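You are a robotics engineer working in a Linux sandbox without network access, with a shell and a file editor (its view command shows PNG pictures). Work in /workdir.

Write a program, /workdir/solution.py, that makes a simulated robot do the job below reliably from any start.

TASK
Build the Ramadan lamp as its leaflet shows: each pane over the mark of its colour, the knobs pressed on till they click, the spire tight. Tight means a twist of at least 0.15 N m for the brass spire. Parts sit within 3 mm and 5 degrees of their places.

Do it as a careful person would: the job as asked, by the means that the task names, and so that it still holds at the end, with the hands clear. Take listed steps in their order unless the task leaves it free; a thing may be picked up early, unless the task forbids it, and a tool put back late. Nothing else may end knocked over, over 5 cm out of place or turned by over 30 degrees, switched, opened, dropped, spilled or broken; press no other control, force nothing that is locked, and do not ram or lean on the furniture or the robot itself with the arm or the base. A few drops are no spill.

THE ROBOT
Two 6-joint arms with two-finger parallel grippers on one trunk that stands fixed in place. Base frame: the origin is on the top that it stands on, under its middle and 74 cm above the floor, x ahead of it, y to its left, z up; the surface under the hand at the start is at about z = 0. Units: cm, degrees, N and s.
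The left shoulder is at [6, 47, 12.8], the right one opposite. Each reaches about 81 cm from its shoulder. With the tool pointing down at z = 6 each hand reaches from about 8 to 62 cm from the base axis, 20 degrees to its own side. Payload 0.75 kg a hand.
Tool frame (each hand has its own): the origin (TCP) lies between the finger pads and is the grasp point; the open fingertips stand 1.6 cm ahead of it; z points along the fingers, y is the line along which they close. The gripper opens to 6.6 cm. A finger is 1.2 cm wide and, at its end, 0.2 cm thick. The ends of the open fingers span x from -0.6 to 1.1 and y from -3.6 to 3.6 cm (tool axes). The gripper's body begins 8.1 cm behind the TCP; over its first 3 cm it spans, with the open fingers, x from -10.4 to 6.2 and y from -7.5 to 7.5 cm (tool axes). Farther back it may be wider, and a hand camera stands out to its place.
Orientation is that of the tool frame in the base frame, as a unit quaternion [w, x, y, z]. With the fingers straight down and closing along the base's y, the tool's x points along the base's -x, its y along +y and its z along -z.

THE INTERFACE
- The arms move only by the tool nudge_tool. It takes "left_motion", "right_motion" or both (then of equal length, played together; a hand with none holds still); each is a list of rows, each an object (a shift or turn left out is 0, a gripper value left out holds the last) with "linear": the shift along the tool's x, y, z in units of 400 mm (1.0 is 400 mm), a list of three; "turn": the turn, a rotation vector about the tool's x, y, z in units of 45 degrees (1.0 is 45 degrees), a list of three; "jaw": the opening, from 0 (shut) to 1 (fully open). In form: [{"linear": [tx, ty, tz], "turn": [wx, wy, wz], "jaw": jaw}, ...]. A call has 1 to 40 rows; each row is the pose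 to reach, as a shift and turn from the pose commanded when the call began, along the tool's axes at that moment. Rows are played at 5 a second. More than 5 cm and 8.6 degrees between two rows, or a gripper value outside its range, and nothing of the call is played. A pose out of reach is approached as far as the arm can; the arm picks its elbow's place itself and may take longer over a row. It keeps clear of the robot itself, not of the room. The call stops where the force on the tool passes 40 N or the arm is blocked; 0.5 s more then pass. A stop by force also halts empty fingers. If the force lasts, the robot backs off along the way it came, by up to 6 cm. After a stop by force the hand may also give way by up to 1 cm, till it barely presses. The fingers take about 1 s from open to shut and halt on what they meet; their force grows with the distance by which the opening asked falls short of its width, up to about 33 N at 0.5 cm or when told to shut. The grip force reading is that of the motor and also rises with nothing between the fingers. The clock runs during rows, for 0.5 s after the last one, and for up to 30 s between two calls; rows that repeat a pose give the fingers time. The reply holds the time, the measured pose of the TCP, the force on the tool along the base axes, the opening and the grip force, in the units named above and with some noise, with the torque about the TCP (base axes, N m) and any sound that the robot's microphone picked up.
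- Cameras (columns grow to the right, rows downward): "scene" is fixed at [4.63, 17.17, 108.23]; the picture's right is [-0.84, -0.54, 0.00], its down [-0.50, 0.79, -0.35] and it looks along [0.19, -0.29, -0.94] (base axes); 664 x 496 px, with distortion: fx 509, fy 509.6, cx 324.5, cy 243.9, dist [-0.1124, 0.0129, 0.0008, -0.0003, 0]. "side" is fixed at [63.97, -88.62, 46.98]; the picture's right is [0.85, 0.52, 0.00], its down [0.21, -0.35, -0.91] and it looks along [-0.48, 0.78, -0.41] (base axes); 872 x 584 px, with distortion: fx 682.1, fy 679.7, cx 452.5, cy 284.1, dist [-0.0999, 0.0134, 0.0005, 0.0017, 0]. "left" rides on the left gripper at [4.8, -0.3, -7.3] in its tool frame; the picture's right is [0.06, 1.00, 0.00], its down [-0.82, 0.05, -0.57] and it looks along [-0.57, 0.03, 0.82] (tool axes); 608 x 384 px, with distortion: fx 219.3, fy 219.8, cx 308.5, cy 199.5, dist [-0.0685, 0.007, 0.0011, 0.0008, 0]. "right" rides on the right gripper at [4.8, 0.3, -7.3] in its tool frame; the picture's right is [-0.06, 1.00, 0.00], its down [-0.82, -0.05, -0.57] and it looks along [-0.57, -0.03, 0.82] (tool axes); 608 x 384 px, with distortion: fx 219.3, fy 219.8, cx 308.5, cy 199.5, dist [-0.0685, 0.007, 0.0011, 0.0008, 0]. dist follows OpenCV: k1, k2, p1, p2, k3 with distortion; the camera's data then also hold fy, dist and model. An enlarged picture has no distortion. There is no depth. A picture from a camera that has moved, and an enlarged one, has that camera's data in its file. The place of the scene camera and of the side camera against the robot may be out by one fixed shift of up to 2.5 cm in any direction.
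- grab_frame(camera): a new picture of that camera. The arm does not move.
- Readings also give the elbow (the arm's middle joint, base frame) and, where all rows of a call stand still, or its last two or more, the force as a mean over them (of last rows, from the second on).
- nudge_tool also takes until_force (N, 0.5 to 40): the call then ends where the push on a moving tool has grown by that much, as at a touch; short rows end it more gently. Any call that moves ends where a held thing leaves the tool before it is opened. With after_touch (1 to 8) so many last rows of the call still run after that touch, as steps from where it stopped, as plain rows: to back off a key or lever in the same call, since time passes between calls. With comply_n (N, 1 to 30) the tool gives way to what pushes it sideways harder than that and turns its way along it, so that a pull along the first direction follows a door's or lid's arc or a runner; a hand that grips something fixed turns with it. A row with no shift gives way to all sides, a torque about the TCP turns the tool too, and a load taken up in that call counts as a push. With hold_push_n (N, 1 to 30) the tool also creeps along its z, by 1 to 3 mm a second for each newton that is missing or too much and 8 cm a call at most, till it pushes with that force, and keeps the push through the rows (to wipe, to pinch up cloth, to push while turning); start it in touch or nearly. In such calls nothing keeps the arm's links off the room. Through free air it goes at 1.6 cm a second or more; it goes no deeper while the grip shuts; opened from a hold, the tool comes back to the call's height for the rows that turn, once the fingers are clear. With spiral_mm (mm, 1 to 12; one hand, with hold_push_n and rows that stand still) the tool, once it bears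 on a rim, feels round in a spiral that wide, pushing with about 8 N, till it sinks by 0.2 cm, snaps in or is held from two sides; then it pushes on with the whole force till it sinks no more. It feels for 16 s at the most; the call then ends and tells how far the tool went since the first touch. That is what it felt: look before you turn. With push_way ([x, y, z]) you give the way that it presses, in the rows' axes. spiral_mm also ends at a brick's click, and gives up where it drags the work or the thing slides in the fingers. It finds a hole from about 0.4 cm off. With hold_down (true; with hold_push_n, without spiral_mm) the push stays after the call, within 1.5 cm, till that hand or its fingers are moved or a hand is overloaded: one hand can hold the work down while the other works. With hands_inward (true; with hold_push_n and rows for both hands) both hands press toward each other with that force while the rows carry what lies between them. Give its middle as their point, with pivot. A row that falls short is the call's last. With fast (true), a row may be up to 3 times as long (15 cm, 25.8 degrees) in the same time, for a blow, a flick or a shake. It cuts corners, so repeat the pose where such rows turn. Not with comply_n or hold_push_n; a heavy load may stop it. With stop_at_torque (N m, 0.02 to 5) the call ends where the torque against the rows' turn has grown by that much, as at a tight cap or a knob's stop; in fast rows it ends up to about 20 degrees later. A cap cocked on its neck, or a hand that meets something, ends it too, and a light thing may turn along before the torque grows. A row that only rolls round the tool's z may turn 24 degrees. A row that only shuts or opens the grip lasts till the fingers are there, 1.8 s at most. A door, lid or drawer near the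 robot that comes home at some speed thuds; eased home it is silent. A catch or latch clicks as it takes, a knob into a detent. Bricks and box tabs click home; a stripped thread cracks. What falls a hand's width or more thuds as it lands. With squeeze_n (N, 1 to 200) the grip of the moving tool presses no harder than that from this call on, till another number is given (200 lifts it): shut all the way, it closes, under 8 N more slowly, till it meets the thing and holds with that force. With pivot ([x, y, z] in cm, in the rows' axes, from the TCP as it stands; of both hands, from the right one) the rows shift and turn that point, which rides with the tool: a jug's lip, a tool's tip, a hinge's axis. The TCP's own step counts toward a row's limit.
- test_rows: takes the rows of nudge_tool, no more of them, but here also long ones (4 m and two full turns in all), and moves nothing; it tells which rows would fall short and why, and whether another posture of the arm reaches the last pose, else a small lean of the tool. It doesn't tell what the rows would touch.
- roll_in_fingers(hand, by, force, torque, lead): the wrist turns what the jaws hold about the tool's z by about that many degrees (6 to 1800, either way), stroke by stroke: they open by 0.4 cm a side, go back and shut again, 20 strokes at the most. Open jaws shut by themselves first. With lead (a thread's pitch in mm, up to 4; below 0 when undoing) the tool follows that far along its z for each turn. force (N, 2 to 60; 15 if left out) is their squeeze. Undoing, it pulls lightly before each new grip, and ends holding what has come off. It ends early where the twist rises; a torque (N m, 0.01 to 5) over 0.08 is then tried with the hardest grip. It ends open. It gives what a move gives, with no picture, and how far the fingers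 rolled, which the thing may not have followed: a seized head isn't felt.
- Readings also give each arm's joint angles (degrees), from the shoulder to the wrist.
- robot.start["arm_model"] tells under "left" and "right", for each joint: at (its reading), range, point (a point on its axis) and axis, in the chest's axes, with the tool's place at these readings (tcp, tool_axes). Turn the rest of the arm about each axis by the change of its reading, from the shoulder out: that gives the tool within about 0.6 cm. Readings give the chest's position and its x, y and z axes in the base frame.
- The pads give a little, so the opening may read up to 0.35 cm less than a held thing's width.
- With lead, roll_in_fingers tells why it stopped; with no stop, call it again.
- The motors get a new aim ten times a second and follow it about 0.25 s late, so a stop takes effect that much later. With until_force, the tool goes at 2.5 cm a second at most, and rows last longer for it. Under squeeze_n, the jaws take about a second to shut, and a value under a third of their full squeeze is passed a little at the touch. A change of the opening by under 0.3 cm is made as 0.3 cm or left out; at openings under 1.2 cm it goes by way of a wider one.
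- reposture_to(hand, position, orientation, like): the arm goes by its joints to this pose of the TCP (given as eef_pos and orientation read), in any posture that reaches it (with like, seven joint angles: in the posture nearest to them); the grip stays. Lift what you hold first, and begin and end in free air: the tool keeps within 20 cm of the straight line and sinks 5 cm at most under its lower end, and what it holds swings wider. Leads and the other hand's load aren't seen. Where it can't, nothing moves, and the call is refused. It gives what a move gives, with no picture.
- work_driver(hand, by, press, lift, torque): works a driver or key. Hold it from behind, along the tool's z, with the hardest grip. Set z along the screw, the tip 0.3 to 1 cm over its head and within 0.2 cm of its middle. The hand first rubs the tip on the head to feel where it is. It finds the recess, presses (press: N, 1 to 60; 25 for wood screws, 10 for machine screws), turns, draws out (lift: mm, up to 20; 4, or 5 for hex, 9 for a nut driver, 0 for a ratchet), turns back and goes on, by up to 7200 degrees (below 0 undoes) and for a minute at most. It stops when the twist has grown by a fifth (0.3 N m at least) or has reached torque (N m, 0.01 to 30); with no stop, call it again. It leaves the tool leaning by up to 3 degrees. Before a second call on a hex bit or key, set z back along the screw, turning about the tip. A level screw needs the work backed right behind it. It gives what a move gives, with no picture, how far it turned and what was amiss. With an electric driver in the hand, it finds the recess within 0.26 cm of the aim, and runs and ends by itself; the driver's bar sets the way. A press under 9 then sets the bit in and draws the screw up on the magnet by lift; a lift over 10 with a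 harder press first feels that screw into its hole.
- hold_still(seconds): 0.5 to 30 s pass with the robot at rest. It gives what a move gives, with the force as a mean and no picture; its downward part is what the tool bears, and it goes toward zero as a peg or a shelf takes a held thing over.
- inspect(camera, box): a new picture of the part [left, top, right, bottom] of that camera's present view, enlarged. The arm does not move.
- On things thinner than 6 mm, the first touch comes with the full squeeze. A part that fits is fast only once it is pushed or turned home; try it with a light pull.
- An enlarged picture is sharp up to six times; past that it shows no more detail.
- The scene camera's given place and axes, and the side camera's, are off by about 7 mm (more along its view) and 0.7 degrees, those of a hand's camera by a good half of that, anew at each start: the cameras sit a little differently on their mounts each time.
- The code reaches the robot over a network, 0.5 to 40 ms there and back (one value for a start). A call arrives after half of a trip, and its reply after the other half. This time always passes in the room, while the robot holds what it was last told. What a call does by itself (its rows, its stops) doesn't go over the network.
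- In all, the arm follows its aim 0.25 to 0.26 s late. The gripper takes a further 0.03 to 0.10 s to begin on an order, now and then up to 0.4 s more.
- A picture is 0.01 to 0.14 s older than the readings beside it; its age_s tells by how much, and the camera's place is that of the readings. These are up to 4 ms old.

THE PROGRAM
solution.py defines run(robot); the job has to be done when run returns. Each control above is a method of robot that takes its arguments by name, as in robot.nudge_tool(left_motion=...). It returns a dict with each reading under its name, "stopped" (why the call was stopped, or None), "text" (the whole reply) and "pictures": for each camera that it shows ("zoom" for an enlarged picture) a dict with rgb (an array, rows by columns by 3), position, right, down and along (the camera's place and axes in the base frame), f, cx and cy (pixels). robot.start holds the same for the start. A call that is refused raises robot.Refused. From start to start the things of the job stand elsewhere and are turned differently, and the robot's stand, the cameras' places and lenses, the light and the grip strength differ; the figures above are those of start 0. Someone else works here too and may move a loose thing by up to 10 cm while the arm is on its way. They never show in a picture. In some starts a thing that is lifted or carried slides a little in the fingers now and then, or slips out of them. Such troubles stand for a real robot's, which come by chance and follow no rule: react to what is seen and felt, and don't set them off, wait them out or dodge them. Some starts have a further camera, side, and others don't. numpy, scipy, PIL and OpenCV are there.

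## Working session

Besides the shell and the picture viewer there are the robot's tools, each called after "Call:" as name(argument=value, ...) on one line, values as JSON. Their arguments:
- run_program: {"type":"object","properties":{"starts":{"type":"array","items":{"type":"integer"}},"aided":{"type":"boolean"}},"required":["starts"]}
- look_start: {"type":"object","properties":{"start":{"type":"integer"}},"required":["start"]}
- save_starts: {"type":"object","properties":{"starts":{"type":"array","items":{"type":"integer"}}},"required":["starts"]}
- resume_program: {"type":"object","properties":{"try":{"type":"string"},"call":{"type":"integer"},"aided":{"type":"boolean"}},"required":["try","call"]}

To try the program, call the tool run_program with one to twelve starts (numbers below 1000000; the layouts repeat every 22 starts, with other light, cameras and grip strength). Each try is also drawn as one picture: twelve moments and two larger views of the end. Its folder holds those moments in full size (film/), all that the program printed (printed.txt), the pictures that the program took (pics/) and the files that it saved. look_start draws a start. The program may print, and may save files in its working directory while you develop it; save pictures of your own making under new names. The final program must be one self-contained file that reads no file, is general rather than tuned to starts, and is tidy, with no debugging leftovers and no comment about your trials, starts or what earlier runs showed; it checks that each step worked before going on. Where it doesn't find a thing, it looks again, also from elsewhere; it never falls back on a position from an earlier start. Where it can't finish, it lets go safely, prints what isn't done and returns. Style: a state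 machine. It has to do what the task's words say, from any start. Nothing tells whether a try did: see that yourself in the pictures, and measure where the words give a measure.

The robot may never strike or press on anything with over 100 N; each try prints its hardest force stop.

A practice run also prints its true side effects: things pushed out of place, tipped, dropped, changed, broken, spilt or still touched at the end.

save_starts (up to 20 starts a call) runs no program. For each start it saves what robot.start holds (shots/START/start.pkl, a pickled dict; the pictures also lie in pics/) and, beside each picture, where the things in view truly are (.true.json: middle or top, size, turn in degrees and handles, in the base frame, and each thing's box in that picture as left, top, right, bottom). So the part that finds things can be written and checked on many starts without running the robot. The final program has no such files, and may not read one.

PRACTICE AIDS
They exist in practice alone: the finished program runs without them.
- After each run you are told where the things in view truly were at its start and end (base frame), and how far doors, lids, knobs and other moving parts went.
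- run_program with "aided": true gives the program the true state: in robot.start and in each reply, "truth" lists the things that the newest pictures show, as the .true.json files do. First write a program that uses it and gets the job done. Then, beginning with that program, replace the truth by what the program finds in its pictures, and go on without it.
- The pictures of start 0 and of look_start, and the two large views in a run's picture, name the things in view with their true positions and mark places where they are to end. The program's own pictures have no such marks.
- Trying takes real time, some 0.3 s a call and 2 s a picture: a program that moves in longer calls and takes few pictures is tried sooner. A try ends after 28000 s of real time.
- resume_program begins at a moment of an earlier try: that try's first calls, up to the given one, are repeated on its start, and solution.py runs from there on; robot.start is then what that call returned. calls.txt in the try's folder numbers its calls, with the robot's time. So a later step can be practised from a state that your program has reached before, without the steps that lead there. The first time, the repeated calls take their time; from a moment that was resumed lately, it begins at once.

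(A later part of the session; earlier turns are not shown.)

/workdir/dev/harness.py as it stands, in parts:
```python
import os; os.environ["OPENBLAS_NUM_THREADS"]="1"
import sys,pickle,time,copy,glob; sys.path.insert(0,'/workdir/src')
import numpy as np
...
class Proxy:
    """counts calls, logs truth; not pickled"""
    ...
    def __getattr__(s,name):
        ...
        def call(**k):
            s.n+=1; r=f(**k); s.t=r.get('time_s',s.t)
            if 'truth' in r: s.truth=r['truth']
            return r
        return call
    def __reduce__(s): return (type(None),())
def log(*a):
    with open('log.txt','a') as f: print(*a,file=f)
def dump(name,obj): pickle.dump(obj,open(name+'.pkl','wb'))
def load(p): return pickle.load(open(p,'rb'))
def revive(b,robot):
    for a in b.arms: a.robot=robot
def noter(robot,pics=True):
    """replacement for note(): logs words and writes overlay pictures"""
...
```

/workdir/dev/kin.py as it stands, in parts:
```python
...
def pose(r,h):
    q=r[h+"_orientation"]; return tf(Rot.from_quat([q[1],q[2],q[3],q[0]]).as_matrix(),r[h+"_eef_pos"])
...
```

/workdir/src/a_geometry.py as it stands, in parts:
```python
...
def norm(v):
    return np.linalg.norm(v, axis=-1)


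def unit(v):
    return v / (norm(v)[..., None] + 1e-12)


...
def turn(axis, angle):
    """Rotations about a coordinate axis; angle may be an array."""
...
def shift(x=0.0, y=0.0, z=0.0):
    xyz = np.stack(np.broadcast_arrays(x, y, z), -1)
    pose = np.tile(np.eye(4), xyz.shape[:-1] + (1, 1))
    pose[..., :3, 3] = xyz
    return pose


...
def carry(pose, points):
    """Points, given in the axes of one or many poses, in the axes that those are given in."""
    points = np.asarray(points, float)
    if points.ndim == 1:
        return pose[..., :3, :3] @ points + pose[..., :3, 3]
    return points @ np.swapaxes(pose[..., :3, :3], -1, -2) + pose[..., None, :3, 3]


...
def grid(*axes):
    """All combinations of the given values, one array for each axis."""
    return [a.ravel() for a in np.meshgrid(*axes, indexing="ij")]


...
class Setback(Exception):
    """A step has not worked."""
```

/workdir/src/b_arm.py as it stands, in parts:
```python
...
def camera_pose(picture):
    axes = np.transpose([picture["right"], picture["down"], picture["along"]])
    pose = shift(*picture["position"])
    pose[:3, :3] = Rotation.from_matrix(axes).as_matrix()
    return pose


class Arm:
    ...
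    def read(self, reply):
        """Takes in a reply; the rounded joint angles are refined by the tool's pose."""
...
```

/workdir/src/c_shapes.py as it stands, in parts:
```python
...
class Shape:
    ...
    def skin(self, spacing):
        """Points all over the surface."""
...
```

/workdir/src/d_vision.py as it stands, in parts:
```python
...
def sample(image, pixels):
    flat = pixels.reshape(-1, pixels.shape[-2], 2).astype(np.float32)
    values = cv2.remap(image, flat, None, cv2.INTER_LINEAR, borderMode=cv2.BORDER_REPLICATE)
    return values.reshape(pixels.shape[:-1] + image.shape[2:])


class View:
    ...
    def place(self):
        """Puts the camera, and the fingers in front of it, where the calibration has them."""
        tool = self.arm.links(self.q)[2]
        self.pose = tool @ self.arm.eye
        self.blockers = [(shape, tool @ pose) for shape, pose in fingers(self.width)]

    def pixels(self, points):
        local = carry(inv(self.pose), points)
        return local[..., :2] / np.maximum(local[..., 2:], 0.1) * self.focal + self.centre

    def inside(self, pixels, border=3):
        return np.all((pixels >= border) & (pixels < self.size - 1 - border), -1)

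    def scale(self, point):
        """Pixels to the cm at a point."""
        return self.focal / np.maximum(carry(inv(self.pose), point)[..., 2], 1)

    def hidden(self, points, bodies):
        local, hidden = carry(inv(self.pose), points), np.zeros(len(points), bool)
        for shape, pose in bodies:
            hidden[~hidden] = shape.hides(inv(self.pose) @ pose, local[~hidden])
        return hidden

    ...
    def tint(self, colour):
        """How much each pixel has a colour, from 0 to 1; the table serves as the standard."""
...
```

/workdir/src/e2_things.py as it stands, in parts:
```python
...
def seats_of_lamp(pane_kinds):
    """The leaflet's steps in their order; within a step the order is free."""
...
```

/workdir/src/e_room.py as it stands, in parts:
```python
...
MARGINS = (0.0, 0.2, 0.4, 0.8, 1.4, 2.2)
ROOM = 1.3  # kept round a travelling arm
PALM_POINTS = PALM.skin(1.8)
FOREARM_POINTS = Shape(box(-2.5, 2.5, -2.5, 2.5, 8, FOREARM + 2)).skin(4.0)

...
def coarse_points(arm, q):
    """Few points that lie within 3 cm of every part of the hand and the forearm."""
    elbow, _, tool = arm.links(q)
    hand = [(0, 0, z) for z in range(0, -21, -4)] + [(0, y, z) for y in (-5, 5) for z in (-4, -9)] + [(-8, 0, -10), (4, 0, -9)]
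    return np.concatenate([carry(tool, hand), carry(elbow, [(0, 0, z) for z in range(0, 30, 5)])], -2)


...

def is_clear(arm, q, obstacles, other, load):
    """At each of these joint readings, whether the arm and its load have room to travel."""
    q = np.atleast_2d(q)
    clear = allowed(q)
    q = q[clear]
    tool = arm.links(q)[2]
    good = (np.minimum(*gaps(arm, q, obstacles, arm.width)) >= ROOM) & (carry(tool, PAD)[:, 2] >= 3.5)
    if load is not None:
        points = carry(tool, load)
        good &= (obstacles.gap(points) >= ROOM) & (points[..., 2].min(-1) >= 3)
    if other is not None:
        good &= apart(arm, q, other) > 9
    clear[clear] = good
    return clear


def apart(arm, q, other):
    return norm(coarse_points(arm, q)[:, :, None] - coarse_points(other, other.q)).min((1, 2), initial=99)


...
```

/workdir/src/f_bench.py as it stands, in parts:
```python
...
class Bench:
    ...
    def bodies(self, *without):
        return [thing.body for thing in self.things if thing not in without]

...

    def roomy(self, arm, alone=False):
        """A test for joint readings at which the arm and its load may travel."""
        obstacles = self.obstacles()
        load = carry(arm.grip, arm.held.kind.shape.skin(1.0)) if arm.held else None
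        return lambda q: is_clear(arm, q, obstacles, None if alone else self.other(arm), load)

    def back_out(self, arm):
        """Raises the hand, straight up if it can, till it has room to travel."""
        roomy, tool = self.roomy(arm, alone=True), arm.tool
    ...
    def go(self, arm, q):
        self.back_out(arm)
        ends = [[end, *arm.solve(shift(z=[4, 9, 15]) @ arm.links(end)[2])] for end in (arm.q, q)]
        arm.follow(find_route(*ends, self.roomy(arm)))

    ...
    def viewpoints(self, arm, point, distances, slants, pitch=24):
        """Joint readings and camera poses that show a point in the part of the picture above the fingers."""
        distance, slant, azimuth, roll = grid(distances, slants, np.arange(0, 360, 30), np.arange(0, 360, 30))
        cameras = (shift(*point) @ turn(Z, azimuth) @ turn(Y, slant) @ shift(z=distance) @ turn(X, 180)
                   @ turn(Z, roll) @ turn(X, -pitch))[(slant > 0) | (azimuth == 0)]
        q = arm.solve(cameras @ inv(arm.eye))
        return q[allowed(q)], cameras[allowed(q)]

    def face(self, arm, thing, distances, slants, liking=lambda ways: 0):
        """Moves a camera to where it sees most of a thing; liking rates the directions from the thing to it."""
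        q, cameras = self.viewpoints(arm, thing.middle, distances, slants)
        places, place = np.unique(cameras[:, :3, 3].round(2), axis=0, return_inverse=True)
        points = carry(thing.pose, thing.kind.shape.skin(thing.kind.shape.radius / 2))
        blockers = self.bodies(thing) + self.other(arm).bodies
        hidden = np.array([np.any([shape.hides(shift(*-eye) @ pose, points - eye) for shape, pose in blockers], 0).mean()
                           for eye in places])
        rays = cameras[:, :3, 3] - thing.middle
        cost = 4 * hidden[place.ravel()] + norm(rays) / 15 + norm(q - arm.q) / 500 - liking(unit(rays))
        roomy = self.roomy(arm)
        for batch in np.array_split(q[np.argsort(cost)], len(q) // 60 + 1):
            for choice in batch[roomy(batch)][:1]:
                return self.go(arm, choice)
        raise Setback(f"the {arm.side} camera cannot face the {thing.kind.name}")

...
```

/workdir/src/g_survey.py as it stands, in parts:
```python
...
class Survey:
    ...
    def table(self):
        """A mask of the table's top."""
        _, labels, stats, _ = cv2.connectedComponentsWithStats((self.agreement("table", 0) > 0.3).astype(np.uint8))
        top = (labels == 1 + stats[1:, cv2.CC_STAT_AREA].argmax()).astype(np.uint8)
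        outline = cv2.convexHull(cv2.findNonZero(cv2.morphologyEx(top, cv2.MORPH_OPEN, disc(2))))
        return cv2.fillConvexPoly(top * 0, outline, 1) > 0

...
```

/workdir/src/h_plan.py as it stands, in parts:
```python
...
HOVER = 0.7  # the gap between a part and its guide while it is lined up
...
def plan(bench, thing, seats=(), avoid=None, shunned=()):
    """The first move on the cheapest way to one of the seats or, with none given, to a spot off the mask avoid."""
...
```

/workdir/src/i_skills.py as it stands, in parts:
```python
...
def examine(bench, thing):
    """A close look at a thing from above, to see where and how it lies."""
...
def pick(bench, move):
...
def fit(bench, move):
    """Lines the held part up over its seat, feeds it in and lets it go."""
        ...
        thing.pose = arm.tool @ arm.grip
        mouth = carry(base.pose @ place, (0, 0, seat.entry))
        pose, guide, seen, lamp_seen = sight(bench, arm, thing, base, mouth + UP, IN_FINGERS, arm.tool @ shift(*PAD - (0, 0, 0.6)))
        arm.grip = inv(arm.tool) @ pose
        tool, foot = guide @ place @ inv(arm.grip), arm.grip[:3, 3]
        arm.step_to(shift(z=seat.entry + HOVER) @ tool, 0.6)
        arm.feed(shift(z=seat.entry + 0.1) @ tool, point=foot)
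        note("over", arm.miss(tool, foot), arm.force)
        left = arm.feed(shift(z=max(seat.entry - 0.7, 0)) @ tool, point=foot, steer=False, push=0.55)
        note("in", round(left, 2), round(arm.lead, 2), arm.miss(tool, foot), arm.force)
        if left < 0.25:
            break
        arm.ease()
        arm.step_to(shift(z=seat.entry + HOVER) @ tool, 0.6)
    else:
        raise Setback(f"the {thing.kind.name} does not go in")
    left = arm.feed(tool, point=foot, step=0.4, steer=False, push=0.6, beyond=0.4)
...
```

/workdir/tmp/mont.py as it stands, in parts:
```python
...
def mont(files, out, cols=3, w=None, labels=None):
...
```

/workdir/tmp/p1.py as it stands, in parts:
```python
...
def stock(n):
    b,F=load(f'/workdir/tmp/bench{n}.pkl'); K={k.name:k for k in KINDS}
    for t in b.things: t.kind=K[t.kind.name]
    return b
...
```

```bash
cd /workdir; ls runs/020_start0 | head -50; cat runs/020_start0/log.txt; tail -8 runs/020_start0/calls.txt | cut -c1-600; cat dev/show.py tmp/mont.py tmp/s1.py tmp/s2.py tmp/s3.py
```

```text
c138.pkl
calls.txt
film
film.png
log.txt
n0080.jpg
n0083.jpg
n0138.jpg
n0141.jpg
n0145.jpg
n0178.jpg
n0204.jpg
n0207.jpg
pics
printed.txt
s0178.pkl
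solution.py
80 183s locate knob 0.87 0.71 [17.61  4.85  0.64] 90
83 193s locate knob 0.72 0.89 [17.59  4.89  0.63] 90
95 202s at grip 0.03 [-0.02 -0.    0.03] [-1.5  5.5  3. ]
96 203s width 1.15
111 218s put 0.0 [-0.7  7.2 15.4]
128 238s post 1.44
129 240s pull [ 0.09 -0.33 -0.28] [  7.4 -17.1  -1.4] 1.47
130 242s pull [ 0.11  0.2  -0.26] [  6.4 -15.4  -5.2] 1.44
131 243s pull [ 0.37  0.14 -0.19] [  7.7 -14.8  -8.3] 1.44
132 245s pull [ 0.25  0.29 -0.04] [  7.9 -13.5  -7.9] 1.41
133 247s pull [0.06 0.08 0.01] [  7.2  -9.1 -10.2] 1.41
135 250s frame [22.77  6.    0.    0.    0.   10.79]
138 253s frame [22.78  6.26 -0.02  0.06 -0.02 15.38] 0.7885688907149484
141 256s locate candle 0.87 0.93 [42.85  3.24  4.31] 0
145 264s locate candle 0.83 0.9 [42.8   3.26  4.3 ] 0
166 280s at grip -0.19 [-0.01  0.03 -0.22] [ 5.  -6.7 -0.5]
167 282s width 2.82
178 296s sight candle [ 0.06 -0.1   0.17  0.37  0.27 -0.61] [ 0.01 -0.02 -0.  ] [-0.07 -0.05  0.02] [(0.88, 206), (0.84, 135), (0.79, 815), (0.78, 1062), (0.81, 870), (0.88, 1152)]
184 301s over [-0.04 -0.05  1.34] [-0.2 -0.9  1.4]
191 306s in -0.13 0.14 [ 0.12 -0.07  0.43] [ 1.  -0.1  2.5]
195 309s home -0.11 0.86 [ 0.19 -0.26 -0.11] [-2.7  5.4 17.6]
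204 324s locate red pane 0.89 0.91 [36.89 36.19  5.7 ] 0
207 328s locate red pane 0.61 0.66 [36.97 36.18  5.7 ] 1
221 338s at grip -0.01 [ 0.01 -0.1  -0.01] [1.3 0.1 2.4]
222 340s width 0.19
223 342.1 s nudge_tool
224 342.8 s nudge_tool
225 346.9 s nudge_tool
226 347.6 s nudge_tool
227 348.3 s nudge_tool
228 349.8 s nudge_tool
229 350.7 s nudge_tool
230 353.8 s nudge_tool
from harness import *
sys.path.insert(0,'/workdir/tmp')
from mont import mont
from d_vision import *
def bgr(v,gain=1,up=1):
    im=np.clip(255*(v.rgb[...,::-1]/255.)**(1/gain),0,255).astype(np.uint8)
    return cv2.resize(im,None,fx=up,fy=up,interpolation=cv2.INTER_CUBIC)
def dots(im,v,shape,pose,col=(255,0,255),others=(),block=True,sp=3):
    up=im.shape[1]/v.size[0]; bl=v.blockers
    if not block: v.blockers=[]
    try: p,_=v.edges(shape,pose,others,sp/up)
    except Exception as e: p=np.zeros((0,3))
    v.blockers=bl
    for u,w in (v.pixels(carry(pose,p))+.5)*up-.5: im[int(round(w)),int(round(u))]=col
    return im
def ortho(v,plane,x0,x1,y0,y1,s=40,gain=1,step=1):
    """picture laid on the x-y plane of `plane`, with a cm grid (y up)"""
    X_,Y_=np.meshgrid(np.arange(x0,x1,1/s),np.arange(y1,y0,-1/s))
    im=sample(bgr(v,gain),v.pixels(carry(plane,np.stack([X_,Y_,0*X_],-1)))).copy()
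    for x in np.arange(np.ceil(x0),x1,step): c=int((x-x0)*s); im[::4,c]=(0,0,255) if x==0 else (0,255,0); cv2.putText(im,'%g'%x,(c+1,im.shape[0]-4),0,.35,(0,255,255))
    for y in np.arange(np.floor(y1),y0,-step): c=int((y1-y)*s); im[c,::4]=(0,0,255) if y==0 else (0,255,0); cv2.putText(im,'%g'%y,(1,c-2),0,.35,(0,255,255))
    return im
def facing(v,pose):
    """plane through pose's z axis that faces the camera"""
    return pose@turn(Z,heading(carry(inv(pose),v.pose[:3,3]))+90)@turn(X,90)
import sys, cv2, numpy as np
def mont(files, out, cols=3, w=None, labels=None):
    ims=[cv2.imread(f) if isinstance(f,str) else f for f in files]
    if w is None: w=max(i.shape[1] for i in ims)
    ims=[cv2.resize(i,(w,int(round(i.shape[0]*w/i.shape[1]))),interpolation=cv2.INTER_AREA) for i in ims]
    h=max(i.shape[0] for i in ims)
    rows=(len(ims)+cols-1)//cols
    M=np.zeros((rows*h,cols*w,3),np.uint8)
    for k,i in enumerate(ims):
        r,c=divmod(k,cols); M[r*h:r*h+i.shape[0],c*w:(c+1)*w]=i
        l=labels[k] if labels else (files[k][-28:] if isinstance(files[k],str) else str(k))
        cv2.putText(M,l,(c*w+4,r*h+14),0,0.45,(0,255,255),1)
    cv2.imwrite(out,M)
if __name__=="__main__":
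    mont(sys.argv[4:],sys.argv[1],int(sys.argv[2]),int(sys.argv[3]))
import sys; sys.path.insert(0,'/workdir/dev')
from show import *
from f_bench import *
def get(n):
    b,views,F,S,_=load('/workdir/runs/014_start0/cal.pkl' if n==0 else f'/workdir/runs/016_start{n}/cal.pkl')
    for v in views: v.place()
    return b,views,F
def fmask(v):
    m=np.ones(v.size[::-1],np.uint8)
    for s,p in v.blockers:
        l=carry(inv(v.pose)@p,s.skin(0.5)); l=l[l[:,2]>0.5]
        px=l[:,:2]/l[:,2:]*v.focal+v.centre
        cv2.fillConvexPoly(m,cv2.convexHull(px.astype(np.int32)),0)
    return cv2.erode(m,np.ones((9,9),np.uint8))
if __name__=='__main__':
  ims=[]
  for n in range(12):
    b,views,F=get(n); P=map_points(); best=np.full(CELLS,1e9); im=np.zeros(CELLS+(3,),np.uint8); cnt=np.zeros(CELLS)
    for v in views:
        m=seen_from_above(v,fmask(v),0.5)>0
        m&=carry(inv(v.pose),np.dstack([P,0*P[...,0]]))[...,2]>1
        d=norm(P-v.pose[:2,3]); d[~m]=1e9; cnt+=d<40
        w=seen_from_above(v,bgr(v),0.5); im[d<best]=w[d<best]; best=np.minimum(best,d)
    im[::50,::4]=(0,255,255); im[::4,30::50]=(0,255,255)
    c=(cnt>=3).astype(np.uint8); im[cv2.morphologyEx(c,cv2.MORPH_GRADIENT,np.ones((2,2)))>0]=(255,0,255)
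    ims.append(im[::-1,::-1].copy())
  mont(ims,'/workdir/tmp/a.png',3,660)
from s1 import *
import json
def truth(n):
    T={}
    for f in glob.glob(f'/workdir/shots/{n}/pics/*.true.json'):
        for t in json.load(open(f))['things']: T[(t['name'],*t['centre'])]=t
    return list(T.values())
def chroma(rgb):
    L=np.log(rgb+6); return np.stack([L[...,0]-L[...,1],L[...,2]-L[...,1],L[...,1]],-1)
if __name__=='__main__':
  A={}
  for n in range(12):
    b,views,F=get(n); T=truth(n); off=F[:3,3]-np.r_[[t for t in T if 'frame' in t['name']][0]['centre'][:2],0]
    for v in views:
        C=chroma(v.smooth()); m=fmask(v)
        P=np.stack(grid(np.arange(8,46,1.),np.arange(-52,52,1.),[0.]),-1); px=v.pixels(P); ok=v.inside(px)&(norm(P[:,:2]-v.pose[:2,3])<35); ok[ok]=m[px[ok,1].astype(int),px[ok,0].astype(int)]>0
        c=sample(C,px[ok][None])[0]; ref=np.median(c,0); A.setdefault('ref',[]).append(ref[None]); A.setdefault('table',[]).append((c-ref)[::5])
        for t in T:
            p=np.array(t['centre'])+off
            if 'pane' in t['name']: p[2]=9.3
            if 'collar' in t['name']: p[0]+=5.7
            if 'frame' in t['name']: p[2]=3.6
            if 'dome' in t['name']: p[2]=3
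            if 'candle' in t['name']: p[2]=5.5
            if 'bead' in t['name']: p[2]*=.6
            px=v.pixels(p)
            if v.inside(px) and m[int(px[1]),int(px[0])] and norm(p[:2]-v.pose[:2,3])<25: A.setdefault(t['name'],[]).append(sample(C,px[None,None])[0]-ref)
        if n in(0,1,4,10):
            p=np.array({0:(22.3,-22,1.2),1:(22.5,-25,1.2),4:(16,-25,1.2),10:(20.8,-15,1.2)}[n])+(1.2,0,0); px=v.pixels(p)
            if v.inside(px) and m[int(px[1]),int(px[0])] and norm(p[:2]-v.pose[:2,3])<25: A.setdefault('wood',[]).append(sample(C,px[None,None])[0]-ref)
  for k,a in A.items():
    a=np.vstack(a); print('%-18s'%k,len(a),*np.percentile(a,[3,15,50,85,97],axis=0).T)
from s2 import *
from g_survey import *
for n in map(int,sys.argv[1:]):
    b,views,F=get(n); T=truth(n); off=F[:3,3]-np.r_[[t for t in T if 'frame' in t['name']][0]['centre'][:2],0]
    b.table=None; b.things=[Thing(frame,F)]
    t0=time.time(); take_stock(b,views); s='== %d %.0fs lacks %s'%(n,time.time()-t0,[k.name for k in KINDS if b.lacks(k)])
    for t in [t for t in b.things[1:] if t.kind in (knob,spire,dome,rack,blue_bead,white_bead,candle) and (t.note[1]<.65 or t.kind in (knob,spire))]:
        c=[x for x in T if t.kind.name in x['name'] and norm(t.middle-off-x['centre'])<2.5]; e=''
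        if c:
            e='e%.1f'%norm(t.middle-off-c[0]['centre'])
            if t.kind is knob: e+='/%.0f'%wrap(heading(t.pose[:3,2])-90-c[0]['yaw'])
        s+=' | %s %.2f %.2f %s'%(t.kind.name[:3],*t.note,e)+(' l%.0f'%lean(t.pose) if lean(t.pose)>1 else '')+(' z%.1f'%t.support if abs(t.support)>.3 else '')
    print(s[:40].replace(' 0.',' .')); dump(f'/workdir/tmp/bench{n}',(b,F))
```

View /workdir/start0/pics/000_scene.png

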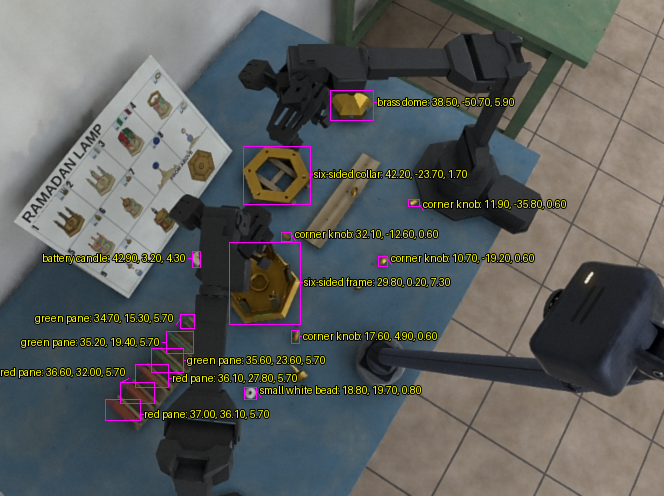

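```bash
cd /workdir; python tmp/mont.py tmp/a.png 3 500 runs/020_start0/n0083.jpg runs/020_start0/n0145.jpg runs/020_start0/n0207.jpg; python - <<'E'
import cv2,numpy as np
a=cv2.imread('/workdir/tmp/a.png'); b=cv2.imread('/workdir/runs/020_start0/n0178.jpg'); print(a.shape,b.shape)
b=cv2.resize(b,(a.shape[1],int(b.shape[0]*a.shape[1]/b.shape[1])))
cv2.imwrite('/workdir/tmp/a.png',np.vstack([a,b]))
E
cat runs/020_start0/printed.txt | tail -20
```

```text
(316, 1500, 3) (316, 2000, 3)
  File "solution.py", line 23, in run
    t=b.the(red_pane); examine(b,t); m=plan(b,t,steps[1][::2]); pick(b,m); fit(b,m)
                                                                           ~~~^^^^^
  File "/workdir/src/i_skills.py", line 120, in fit
    bench.face(bench.other(arm), thing, thing.kind.shape.radius + np.array([15, 20, 26, 33]), [50, 65, 80],
    ~~~~~~~~~~^^^^^^^^^^^^^^^^^^^^^^^^^^^^^^^^^^^^^^^^^^^^^^^^^^^^^^^^^^^^^^^^^^^^^^^^^^^^^^^^^^^^^^^^^^^^^
               lambda ways: np.minimum(abs(ways @ across), 0.8) - ways[:, 2])
               ^^^^^^^^^^^^^^^^^^^^^^^^^^^^^^^^^^^^^^^^^^^^^^^^^^^^^^^^^^^^^^
  File "/workdir/src/f_bench.py", line 119, in face
    return self.go(arm, choice)
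           ~~~~~~~^^^^^^^^^^^^^
  File "/workdir/src/f_bench.py", line 76, in go
    arm.follow(find_route(*ends, self.roomy(arm)))
    ~~~~~~~~~~^^^^^^^^^^^^^^^^^^^^^^^^^^^^^^^^^^^^
  File "/workdir/src/b_arm.py", line 147, in follow
    self.play(np.transpose([np.interp(marks, effort, a) for a in np.transpose(aims)]), opening)
    ~~~~~~~~~^^^^^^^^^^^^^^^^^^^^^^^^^^^^^^^^^^^^^^^^^^^^^^^^^^^^^^^^^^^^^^^^^^^^^^^^^^^^^^^^^^
  File "/workdir/src/b_arm.py", line 130, in play
    raise Setback(f"the {self.side} arm was stopped: {self.reply['stopped'] or 'out of reach'}")
a_geometry.Setback: the right arm was stopped: out of reach
```

View /workdir/tmp/a.png

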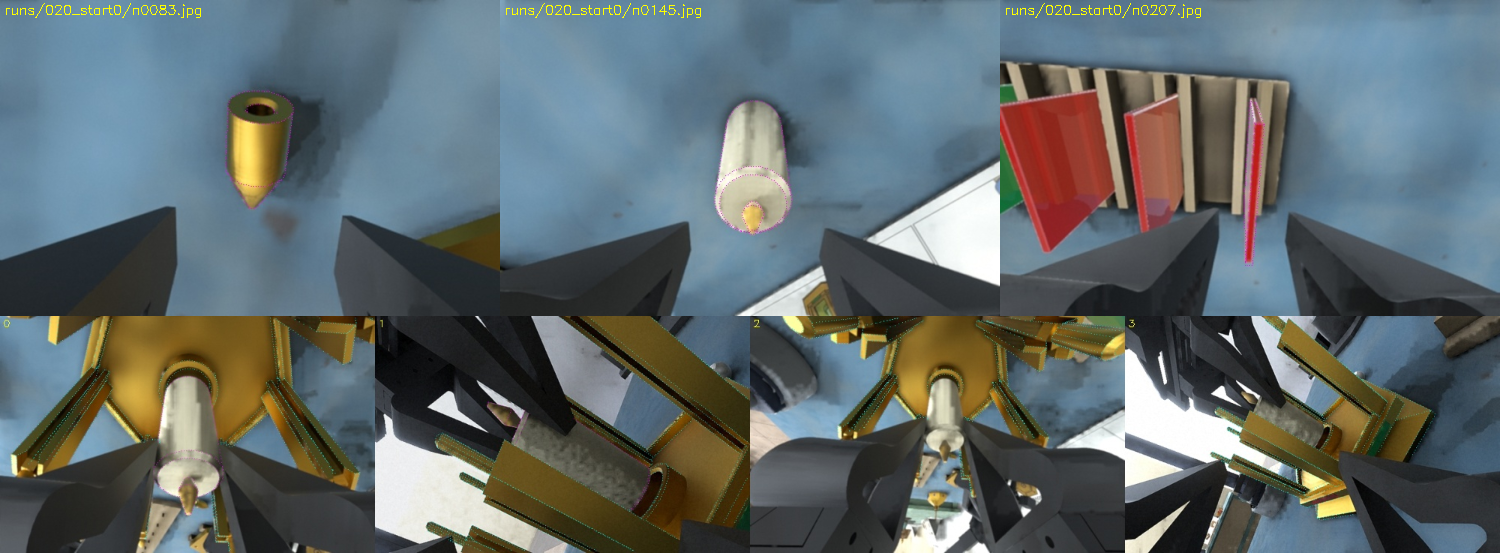

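```bash
cd /workdir/tmp; cat > l1.py <<'E'
from p1 import *
ims=[]
for n in range(12):
    b0,views,F=get(n); b=stock(n); L=b.the(leaflet)
    plane=L.pose@shift(0,0,0.6)@turn(Y,21.85)@turn(Z,-90)@turn(X,90)
    best=None
    for v in views:
        P=carry(plane,np.stack(grid(np.arange(-20,21,4.),np.arange(0,40,4.),[0.]),-1)); ok=v.inside(v.pixels(P))&(carry(inv(v.pose),P)[:,2]>3)
        ok[ok]=~v.hidden(P[ok],v.blockers)
        if best is None or ok.sum()>best[0]: best=(ok.sum(),v)
    import json
    im=cv2.imread(f'/workdir/shots/{n}/pics/000_scene.png'); T=json.load(open(f'/workdir/shots/{n}/pics/000_scene.json'))
    S=load(f'/workdir/shots/{n}/start.pkl')['pictures']['scene']
    C=camera_pose(S); X_,Y_=np.meshgrid(np.arange(-23,23,.1),np.arange(42,-2,-.1))
    P=carry(inv(C)@plane,np.stack([X_,Y_,0*X_],-1).reshape(-1,3))
    px,_=cv2.projectPoints(P,np.zeros(3),np.zeros(3),np.array([[S['f'],0,S['cx']],[0,S.get('fy',S['f']),S['cy']],[0,0,1.]]),np.array(S['dist']))
    ims.append(cv2.remap(im,px.reshape(X_.shape+(2,)).astype(np.float32),None,cv2.INTER_CUBIC))
mont(ims,'/workdir/tmp/a.png',4,460)
E
python l1.py
```

```text
(no output)
```

View /workdir/tmp/a.png

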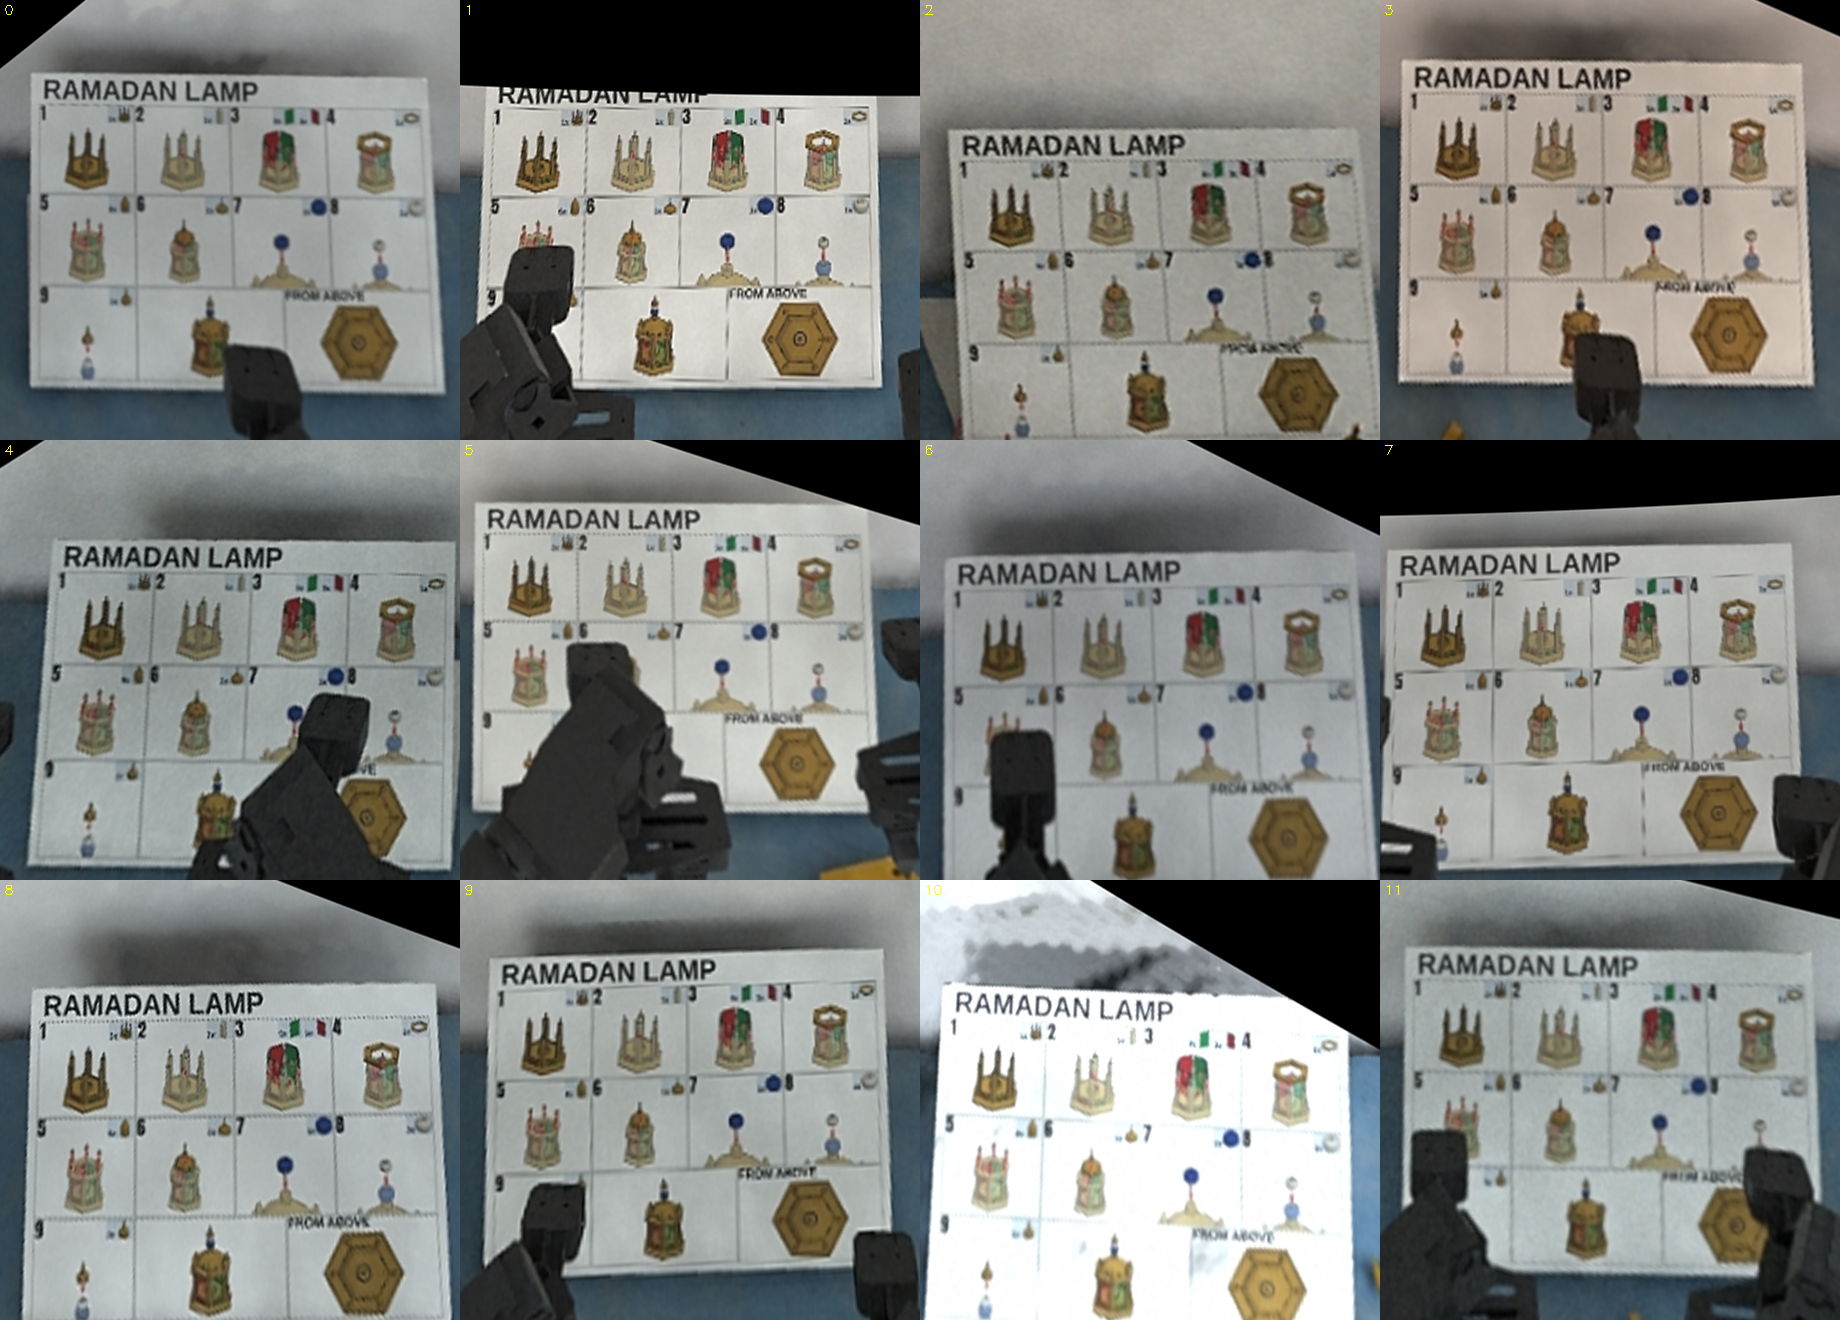

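```bash
cd /workdir/tmp; cat > m1.py <<'E'
from p1 import *
for n in range(12):
    b,views,F,S,_=load('/workdir/runs/014_start0/cal.pkl' if n==0 else f'/workdir/runs/016_start{n}/cal.pkl')
    V=[s[0] for s in S] if isinstance(S[0],tuple) else S
    for v in views+V: v.place()
    out=[]
    for side in SIXFOLD:
        P=carry(F@side,np.c_[np.linspace(-1.5,1.5,7),np.full(7,6.76),np.full(7,3.11)]); tot=0; W=0
        for v in V+views:
            ray=unit(v.pose[:3,3]-P[3]); face=ray@(F@side)[:3,1]; px=v.pixels(P)
            ok=v.inside(px)&~v.hidden(P,v.blockers)
            h=face*v.scale(P[3])*0.7
            if h>2.5 and ok.any():
                tot+=h*sample((v.tint('red')-v.tint('green')).astype(np.float32),px[ok][None]).sum(); W+=h*ok.sum()
        out.append('%5.2f/%-4d'%(tot/(W+1e-6),W))
    print(n,*out)
E
python m1.py
```

```text
0 -1.00/212   0.94/195  -1.00/185   1.00/100  -1.00/50    0.86/191 
1 -1.00/248   0.95/221  -1.00/270   1.00/136   0.00/0     1.00/115 
2 -0.97/257   0.99/282  -0.95/248   1.00/140  -1.00/96    0.71/58  
3  0.93/233  -0.99/73    0.93/246  -0.91/236   1.00/91   -0.79/104 
4  1.00/233  -0.89/17    1.00/226  -1.00/235   1.00/63   -1.00/170 
5  1.00/89   -1.00/150   1.00/283  -1.00/126   1.00/193  -1.00/125 
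6  0.99/224  -0.97/320   1.00/147  -1.00/121   1.00/139  -1.00/91  
7 -1.00/190   0.99/158  -1.00/276   1.00/130  -1.00/59    1.00/126 
8 -0.87/249   1.00/201  -0.98/237   1.00/127  -0.65/71    0.98/158 
9 -1.00/221   0.98/131  -1.00/193   0.98/204  -1.00/51    1.00/161 
10 -0.96/176   1.00/156  -1.00/250   0.94/249  -1.00/24    0.89/89  
11 -1.00/205   0.94/144  -0.93/341   1.00/174  -1.00/104   1.00/150 
```

```bash
cd /workdir
cat >> dev/harness.py <<'E'
import copyreg
def _kind(name):
    import e2_things
    return next(k for k in e2_things.KINDS if k.name==name)
def _shape(name):
    import c_shapes
    return c_shapes.FINGERS[name] if name in (1,-1) else getattr(c_shapes,name)
def byref():
    import e2_things,c_shapes
    copyreg.pickle(e2_things.Kind,lambda k:(_kind,(k.name,)))
    names={id(v):k for k,v in vars(c_shapes).items() if isinstance(v,c_shapes.Shape)}; names.update({id(v):k for k,v in c_shapes.FINGERS.items()})
    copyreg.pickle(c_shapes.Shape,lambda s:(_shape,(names[id(s)],)))
E
python - <<'E'
import re
p='/workdir/dev/harness.py'; s=open(p).read()
s=s.replace("""            if 'truth' in r: s.truth=r['truth']
""","""            if 'truth' in r: s.truth=r['truth']
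            t=r.get('text','')
            odd=[l for l in t.split('\\n') if not re.match(r'(left_|right_|time_s|chest )',l)]
            if name!='inspect' and (odd or r.get('stopped')): log('   [%d]'%s.n,r.get('stopped'),' / '.join(odd)[:400])
""").replace("import sys,pickle","import re,sys,pickle")
open(p,'w').write(s)
E
cat > solution.py <<'E'
import sys; sys.path.insert(0,'/workdir/dev')
from harness import *
import harness,i_skills
from i_skills import *
def run(robot):
    byref(); robot=Proxy(robot); robot.n=138; note=i_skills.note=noter(robot)
    b,steps=load('/workdir/runs/020_start0/c138.pkl'); revive(b,robot)
    for t in b.things: t.kind=harness._kind(t.kind.name)
    steps=seats_of_lamp([green_pane,red_pane]*3)
    play=Arm.play
    def p2(arm,aims,*a,**k):
        try: play(arm,aims,*a,**k)
        except Setback: log(np.array(aims),arm.q); raise
    Arm.play=p2
    for step in steps[:2]:
        while (open_:=[s for s in step if not s.thing]):
            t=next(t for t in b.things if t.kind is open_[0].kind and t not in [s.thing for s in step])
            examine(b,t); m=plan(b,t,[s for s in open_ if s.kind is t.kind]); pick(b,m)
            dump('c%d'%robot.n,(b,steps,m))
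            fit(b,m)
            dump('c%d'%robot.n,(b,steps,None))
E
```

```text
(no output)
```

Call:
resume_program(try="020_start0", call=138)

```text
start 0: the program crashed; ended at 411 s after 152 calls; force stops 0; side effects: none; picture: runs/021_start0/film.png
truly, at the start (base frame, cm): six-sided frame middle [29.8, 0.2, 7.3], turned -79.0 degrees; battery candle middle [42.9, 3.2, 4.3], turned 54.0 degrees; red pane middle [37.0, 36.1, 5.7], turned -6.0 degrees; green pane middle [35.6, 23.6, 5.7], turned -6.0 degrees; red pane middle [36.6, 32.0, 5.7], turned -6.0 degrees; green pane middle [35.2, 19.4, 5.7], turned -6.0 degrees; red pane middle [36.1, 27.8, 5.7], turned -6.0 degrees; green pane middle [34.7, 15.3, 5.7], turned -6.0 degrees; six-sided collar middle [42.2, -23.7, 1.7], turned -95.0 degrees; brass dome middle [38.5, -50.7, 5.9], turned 92.0 degrees; large blue bead middle [23.2, 35.8, 1.1], turned -105.0 degrees; small white bead middle [18.8, 19.7, 0.8], turned 31.0 degrees; corner knob middle [11.9, -35.8, 0.6], turned 147.0 degrees; corner knob middle [17.6, 4.9, 0.6], turned -168.0 degrees; corner knob middle [10.7, -19.2, 0.6], turned -5.0 degrees; corner knob middle [32.1, -12.6, 0.6], turned -102.0 degrees
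truly, at the end (base frame, cm): six-sided frame middle [22.8, 6.2, 7.3], turned -105.0 degrees; battery candle middle [22.9, 6.2, 7.9], turned 25.0 degrees; red pane middle [37.0, 36.2, 5.7], turned -6.0 degrees; green pane middle [35.6, 23.7, 5.7], turned -6.0 degrees; red pane middle [36.6, 32.0, 5.7], turned -6.0 degrees; green pane middle [35.2, 19.5, 5.7], turned -6.0 degrees; red pane middle [36.1, 27.8, 5.7], turned -6.0 degrees; green pane middle [18.9, 2.3, 8.1], turned -45.0 degrees; six-sided collar middle [42.2, -23.7, 1.7], turned -95.0 degrees; brass dome middle [38.5, -50.7, 5.9], turned 92.0 degrees; large blue bead middle [23.2, 35.8, 1.1], turned -105.0 degrees; small white bead middle [18.8, 19.7, 0.8], turned 31.0 degrees; corner knob middle [11.9, -35.8, 0.6], turned 147.0 degrees; corner knob middle [4.1, 13.3, 0.6], turned 151.0 degrees; corner knob middle [10.7, -19.2, 0.6], turned -5.0 degrees; corner knob middle [32.1, -12.6, 0.6], turned -102.0 degrees
Traceback (most recent call last):
  File "solution.py", line 18, in run
    examine(b,t); m=plan(b,t,[s for s in open_ if s.kind is t.kind]); pick(b,m)
    ~~~~~~~^^^^^
  File "/workdir/src/i_skills.py", line 39, in examine
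    bench.park(bench.other(arm))
    ~~~~~~~~~~^^^^^^^^^^^^^^^^^^
  File "/workdir/src/f_bench.py", line 96, in park
    self.go(arm, q)
    ~~~~~~~^^^^^^^^
  File "/workdir/src/f_bench.py", line 76, in go
    arm.follow(find_route(*ends, self.roomy(arm)))
               ~~~~~~~~~~^^^^^^^^^^^^^^^^^^^^^^^^
  File "/workdir/src/e_room.py", line 117, in find_route
    raise Setback("no free way for the arm")
a_geometry.Setback: no free way for the arm
```

```bash
cd /workdir; cat runs/021_start0/log.txt | cut -c1-330 | awk 'NR<6 || !/^   \[/ || /reach|stop|ound|lick/' | head -60; ls runs/021_start0
```

```text
   [139] None left joints allow a turn about the tool's z of: [90.0, -250.0]
   [140] None left joints allow a turn about the tool's z of: [40.0, -300.0]
141 263s locate candle 0.86 0.92 [42.85  3.2   4.32] 0
   [142] None left joints allow a turn about the tool's z of: [40.0, -300.0]
   [143] None left joints allow a turn about the tool's z of: [180.0, -160.0]
145 271s locate candle 0.84 0.89 [42.81  3.26  4.31] 0
166 287s at grip 0.03 [ 0.03  0.03 -0.01] [ 2.1 -1.5  2.3]
167 288s width 2.82
178 302s sight candle [ 0.11 -0.07  0.21  0.38  0.4  -0.51] [ 0.01 -0.02 -0.01] [-0.04  0.03  0.02] [(0.87, 210), (0.83, 158), (0.78, 840), (0.77, 1067), (0.83, 874), (0.88, 1128)]
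181 305s over [-0.11  0.08  1.27] [ 1.7 -3.9  1.5]
187 309s in 0.48 0.67 [ 0.01 -0.06  1.04] [-0.5  1.2  9.8]
193 312s sight candle [-0.15 -0.06 -0.18 -0.07  0.72 -0.35] [-0.    0.    0.01] [-0.02 -0.    0.04] [(0.89, 202), (0.8, 150), (0.78, 824), (0.79, 929), (0.84, 868), (0.88, 1102)]
199 317s over [-0.07  0.04  1.37] [-0.8  1.6  0.2]
207 322s in -0.06 0.24 [ 0.   -0.04  0.5 ] [-1.2 -1.   2.5]
210 325s home -0.0 0.7 [ 0.06 -0.12 -0.  ] [-1.7  5.1 15.9]
219 338s locate green pane 0.93 0.95 [34.63 15.32  5.7 ] 0
223 343s locate green pane 0.62 0.65 [34.67 15.36  5.7 ] 0
239 355s at grip -0.13 [-0.03  0.06 -0.13] [ 0.1 -1.5  3.3]
240 357s width 0.19
252 379s sight green pane [-0.03 -0.04  0.05  0.27 -0.27 -0.68] [-0.01 -0.03 -0.03] [0.05 0.07 0.11] [(0.77, 139), (0.9, 213), (0.78, 1034), (0.79, 1121), (0.8, 852), (0.85, 1142)]
258 384s over [-0.1  -0.03  9.14] [  3.1 -10.7   3.7]
264 389s in -0.05 0.04 [-0.05 -0.05  8.35] [ 2.3 -9.8  3.3]
286 405s home 0.2 0.65 [ 0.02 -0.03  0.2 ] [ 0.4  0.  12.9]
c169.pkl
c214.pkl
c242.pkl
c290.pkl
calls.txt
film
film.png
log.txt
n0141.jpg
n0145.jpg
n0178.jpg
n0193.jpg
n0219.jpg
n0223.jpg
n0252.jpg
pics
printed.txt
s0178.pkl
s0193.pkl
s0252.pkl
solution.py
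```

```bash
cd /workdir; python - <<'E'
def sub(p,a,b,n=1):
    s=open(p).read(); assert s.count(a)>=1,(p,a); open(p,'w').write(s.replace(a,b) if n==0 else s.replace(a,b,n))
sub('dev/harness.py',"(left_|right_|time_s|chest )","(left_|right_|time_s|chest |(left|right) joints allow)")
sub('src/e_room.py','''def is_clear(arm, q, obstacles, other, load):
    """At each of these joint readings, whether the arm and its load have room to travel."""''','''def is_clear(arm, q, obstacles, load):
    """At each of these joint readings, whether the arm and its load have room to travel over the table."""''')
sub('src/e_room.py','''    if other is not None:
        good &= apart(arm, q, other) > 9
''','')
sub('src/e_room.py','''def apart(arm, q, other):
    return norm(coarse_points(arm, q)[:, :, None] - coarse_points(other, other.q)).min((1, 2), initial=99)
''','''def apart(arm, q, points):
    """At each of these joint readings, how far the arm's coarse points keep from other points."""
    return norm(coarse_points(arm, q)[..., None, :] - points.reshape(-1, 3)).min((-1, -2), initial=99)
''')
sub('src/f_bench.py','''    def roomy(self, arm, alone=False):
        """A test for joint readings at which the arm and its load may travel."""
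        obstacles = self.obstacles()
        load = carry(arm.grip, arm.held.kind.shape.skin(1.0)) if arm.held else None
        return lambda q: is_clear(arm, q, obstacles, None if alone else self.other(arm), load)
''','''    def roomy(self, arm, alone=False):
        """A test for joint readings at which the arm and its load may travel."""
        obstacles, other = self.obstacles(), self.other(arm)
        load = carry(arm.grip, arm.held.kind.shape.skin(1.0)) if arm.held else None
        points = coarse_points(other, other.q)
        least = 0 if alone else min(ARMS_APART, apart(arm, arm.q, points) - 0.4)
        return lambda q: is_clear(arm, q, obstacles, load) & (apart(arm, q, points) > least)
''')
sub('src/e_room.py','ROOM = 1.3  # kept round a travelling arm\n','ROOM = 1.3  # kept round a travelling arm\nARMS_APART = 9.0\n')
sub('src/f_bench.py','''    def face(self, arm, thing, distances, slants, liking=lambda ways: 0):
        """Moves a camera to where it sees most of a thing; liking rates the directions from the thing to it."""
        q, cameras = self.viewpoints(arm, thing.middle, distances, slants)
''','''    def face(self, arm, thing, distances, slants, liking=lambda ways: 0, strokes=(0,)):
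        """Moves a camera to where it sees most of a thing; liking rates the directions from the thing to it.
        It leaves room for the other hand to rise and sink by the strokes."""
        q, cameras = self.viewpoints(arm, thing.middle, distances, slants)
        other = self.other(arm)
        swept = carry(shift(z=strokes), coarse_points(other, other.q))
''')
sub('src/f_bench.py','self.bodies(thing) + self.other(arm).bodies','self.bodies(thing) + other.bodies')
sub('src/f_bench.py','''            for choice in batch[roomy(batch)][:1]:
                return self.go(arm, choice)
        raise Setback(f"the {arm.side} camera''','''            for choice in batch[roomy(batch) & (apart(arm, batch, swept) > ARMS_APART + 0.5)][:1]:
                return self.go(arm, choice)
        raise Setback(f"the {arm.side} camera''')
sub('src/i_skills.py','''lambda ways: np.minimum(abs(ways @ across), 0.8) - ways[:, 2])''','''lambda ways: np.minimum(abs(ways @ across), 0.8) - ways[:, 2], np.linspace(-seat.entry - HOVER, 2, 4))''')
sub('src/i_skills.py','steer=False, push=0.55)','steer=False, push=0.75)')
E
cat > tmp/ed.py <<'E'
def sub(p,a,b,n=1):
    p='/workdir/'+p; s=open(p).read(); assert s.count(a)>=1,(p,a); open(p,'w').write(s.replace(a,b) if n==0 else s.replace(a,b,n))
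E
cat > solution.py <<'E'
import sys; sys.path.insert(0,'/workdir/dev')
from harness import *
import harness,i_skills
from i_skills import *
def run(robot):
    byref(); robot=Proxy(robot); robot.n=290; note=i_skills.note=noter(robot)
    b,steps,m=load('/workdir/runs/021_start0/c290.pkl'); revive(b,robot)
    play=Arm.play
    def p2(arm,aims,*a,**k):
        try: play(arm,aims,*a,**k)
        except Setback: log(np.array(aims),arm.q); raise
    Arm.play=p2
    for step in steps[:3]:
        while (open_:=[s for s in step if not s.thing]):
            t=next(t for t in b.things if t.kind is open_[0].kind and t not in [s.thing for s in step])
            examine(b,t); m=plan(b,t,[s for s in open_ if s.kind is t.kind]); pick(b,m)
            dump('c%d'%robot.n,(b,steps,m))
            (fit if m.seat else put_down)(b,m)
            dump('c%d'%robot.n,(b,steps,None))
E
```

```text
(no output)
```

Call:
resume_program(try="021_start0", call=290)

```text
start 0: the program ran to its end; ended at 830 s after 411 calls; force stops 0; side effects: none; picture: runs/022_start0/film.png
truly, at the start (base frame, cm): six-sided frame middle [29.8, 0.2, 7.3], turned -79.0 degrees; battery candle middle [42.9, 3.2, 4.3], turned 54.0 degrees; red pane middle [37.0, 36.1, 5.7], turned -6.0 degrees; green pane middle [35.6, 23.6, 5.7], turned -6.0 degrees; red pane middle [36.6, 32.0, 5.7], turned -6.0 degrees; green pane middle [35.2, 19.4, 5.7], turned -6.0 degrees; red pane middle [36.1, 27.8, 5.7], turned -6.0 degrees; green pane middle [34.7, 15.3, 5.7], turned -6.0 degrees; six-sided collar middle [42.2, -23.7, 1.7], turned -95.0 degrees; brass dome middle [38.5, -50.7, 5.9], turned 92.0 degrees; large blue bead middle [23.2, 35.8, 1.1], turned -105.0 degrees; small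 white bead middle [18.8, 19.7, 0.8], turned 31.0 degrees; corner knob middle [11.9, -35.8, 0.6], turned 147.0 degrees; corner knob middle [17.6, 4.9, 0.6], turned -168.0 degrees; corner knob middle [10.7, -19.2, 0.6], turned -5.0 degrees; corner knob middle [32.1, -12.6, 0.6], turned -102.0 degrees
truly, at the end (base frame, cm): six-sided frame middle [22.8, 6.2, 7.3], turned -105.0 degrees; battery candle middle [22.9, 6.2, 7.9], turned 25.0 degrees; red pane middle [26.8, 10.2, 8.1], turned -45.0 degrees; green pane middle [21.3, 11.6, 8.1], turned 15.0 degrees; red pane middle [17.4, 7.6, 8.1], turned -105.0 degrees; green pane middle [28.3, 4.8, 8.1], turned -105.0 degrees; red pane middle [24.3, 0.8, 8.1], turned -165.0 degrees; green pane middle [18.9, 2.3, 8.1], turned -45.0 degrees; six-sided collar middle [22.8, 6.2, 13.2], turned -105.0 degrees; brass dome middle [38.5, -50.7, 5.9], turned 92.0 degrees; large blue bead middle [23.2, 35.8, 1.1], turned -105.0 degrees; small white bead middle [18.8, 19.7, 0.8], turned 31.0 degrees; corner knob middle [11.9, -35.8, 0.6], turned 147.0 degrees; corner knob middle [4.1, 13.3, 0.6], turned 151.0 degrees; corner knob middle [10.7, -19.2, 0.6], turned -5.0 degrees; corner knob middle [32.1, -12.6, 0.6], turned -102.0 degrees
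```

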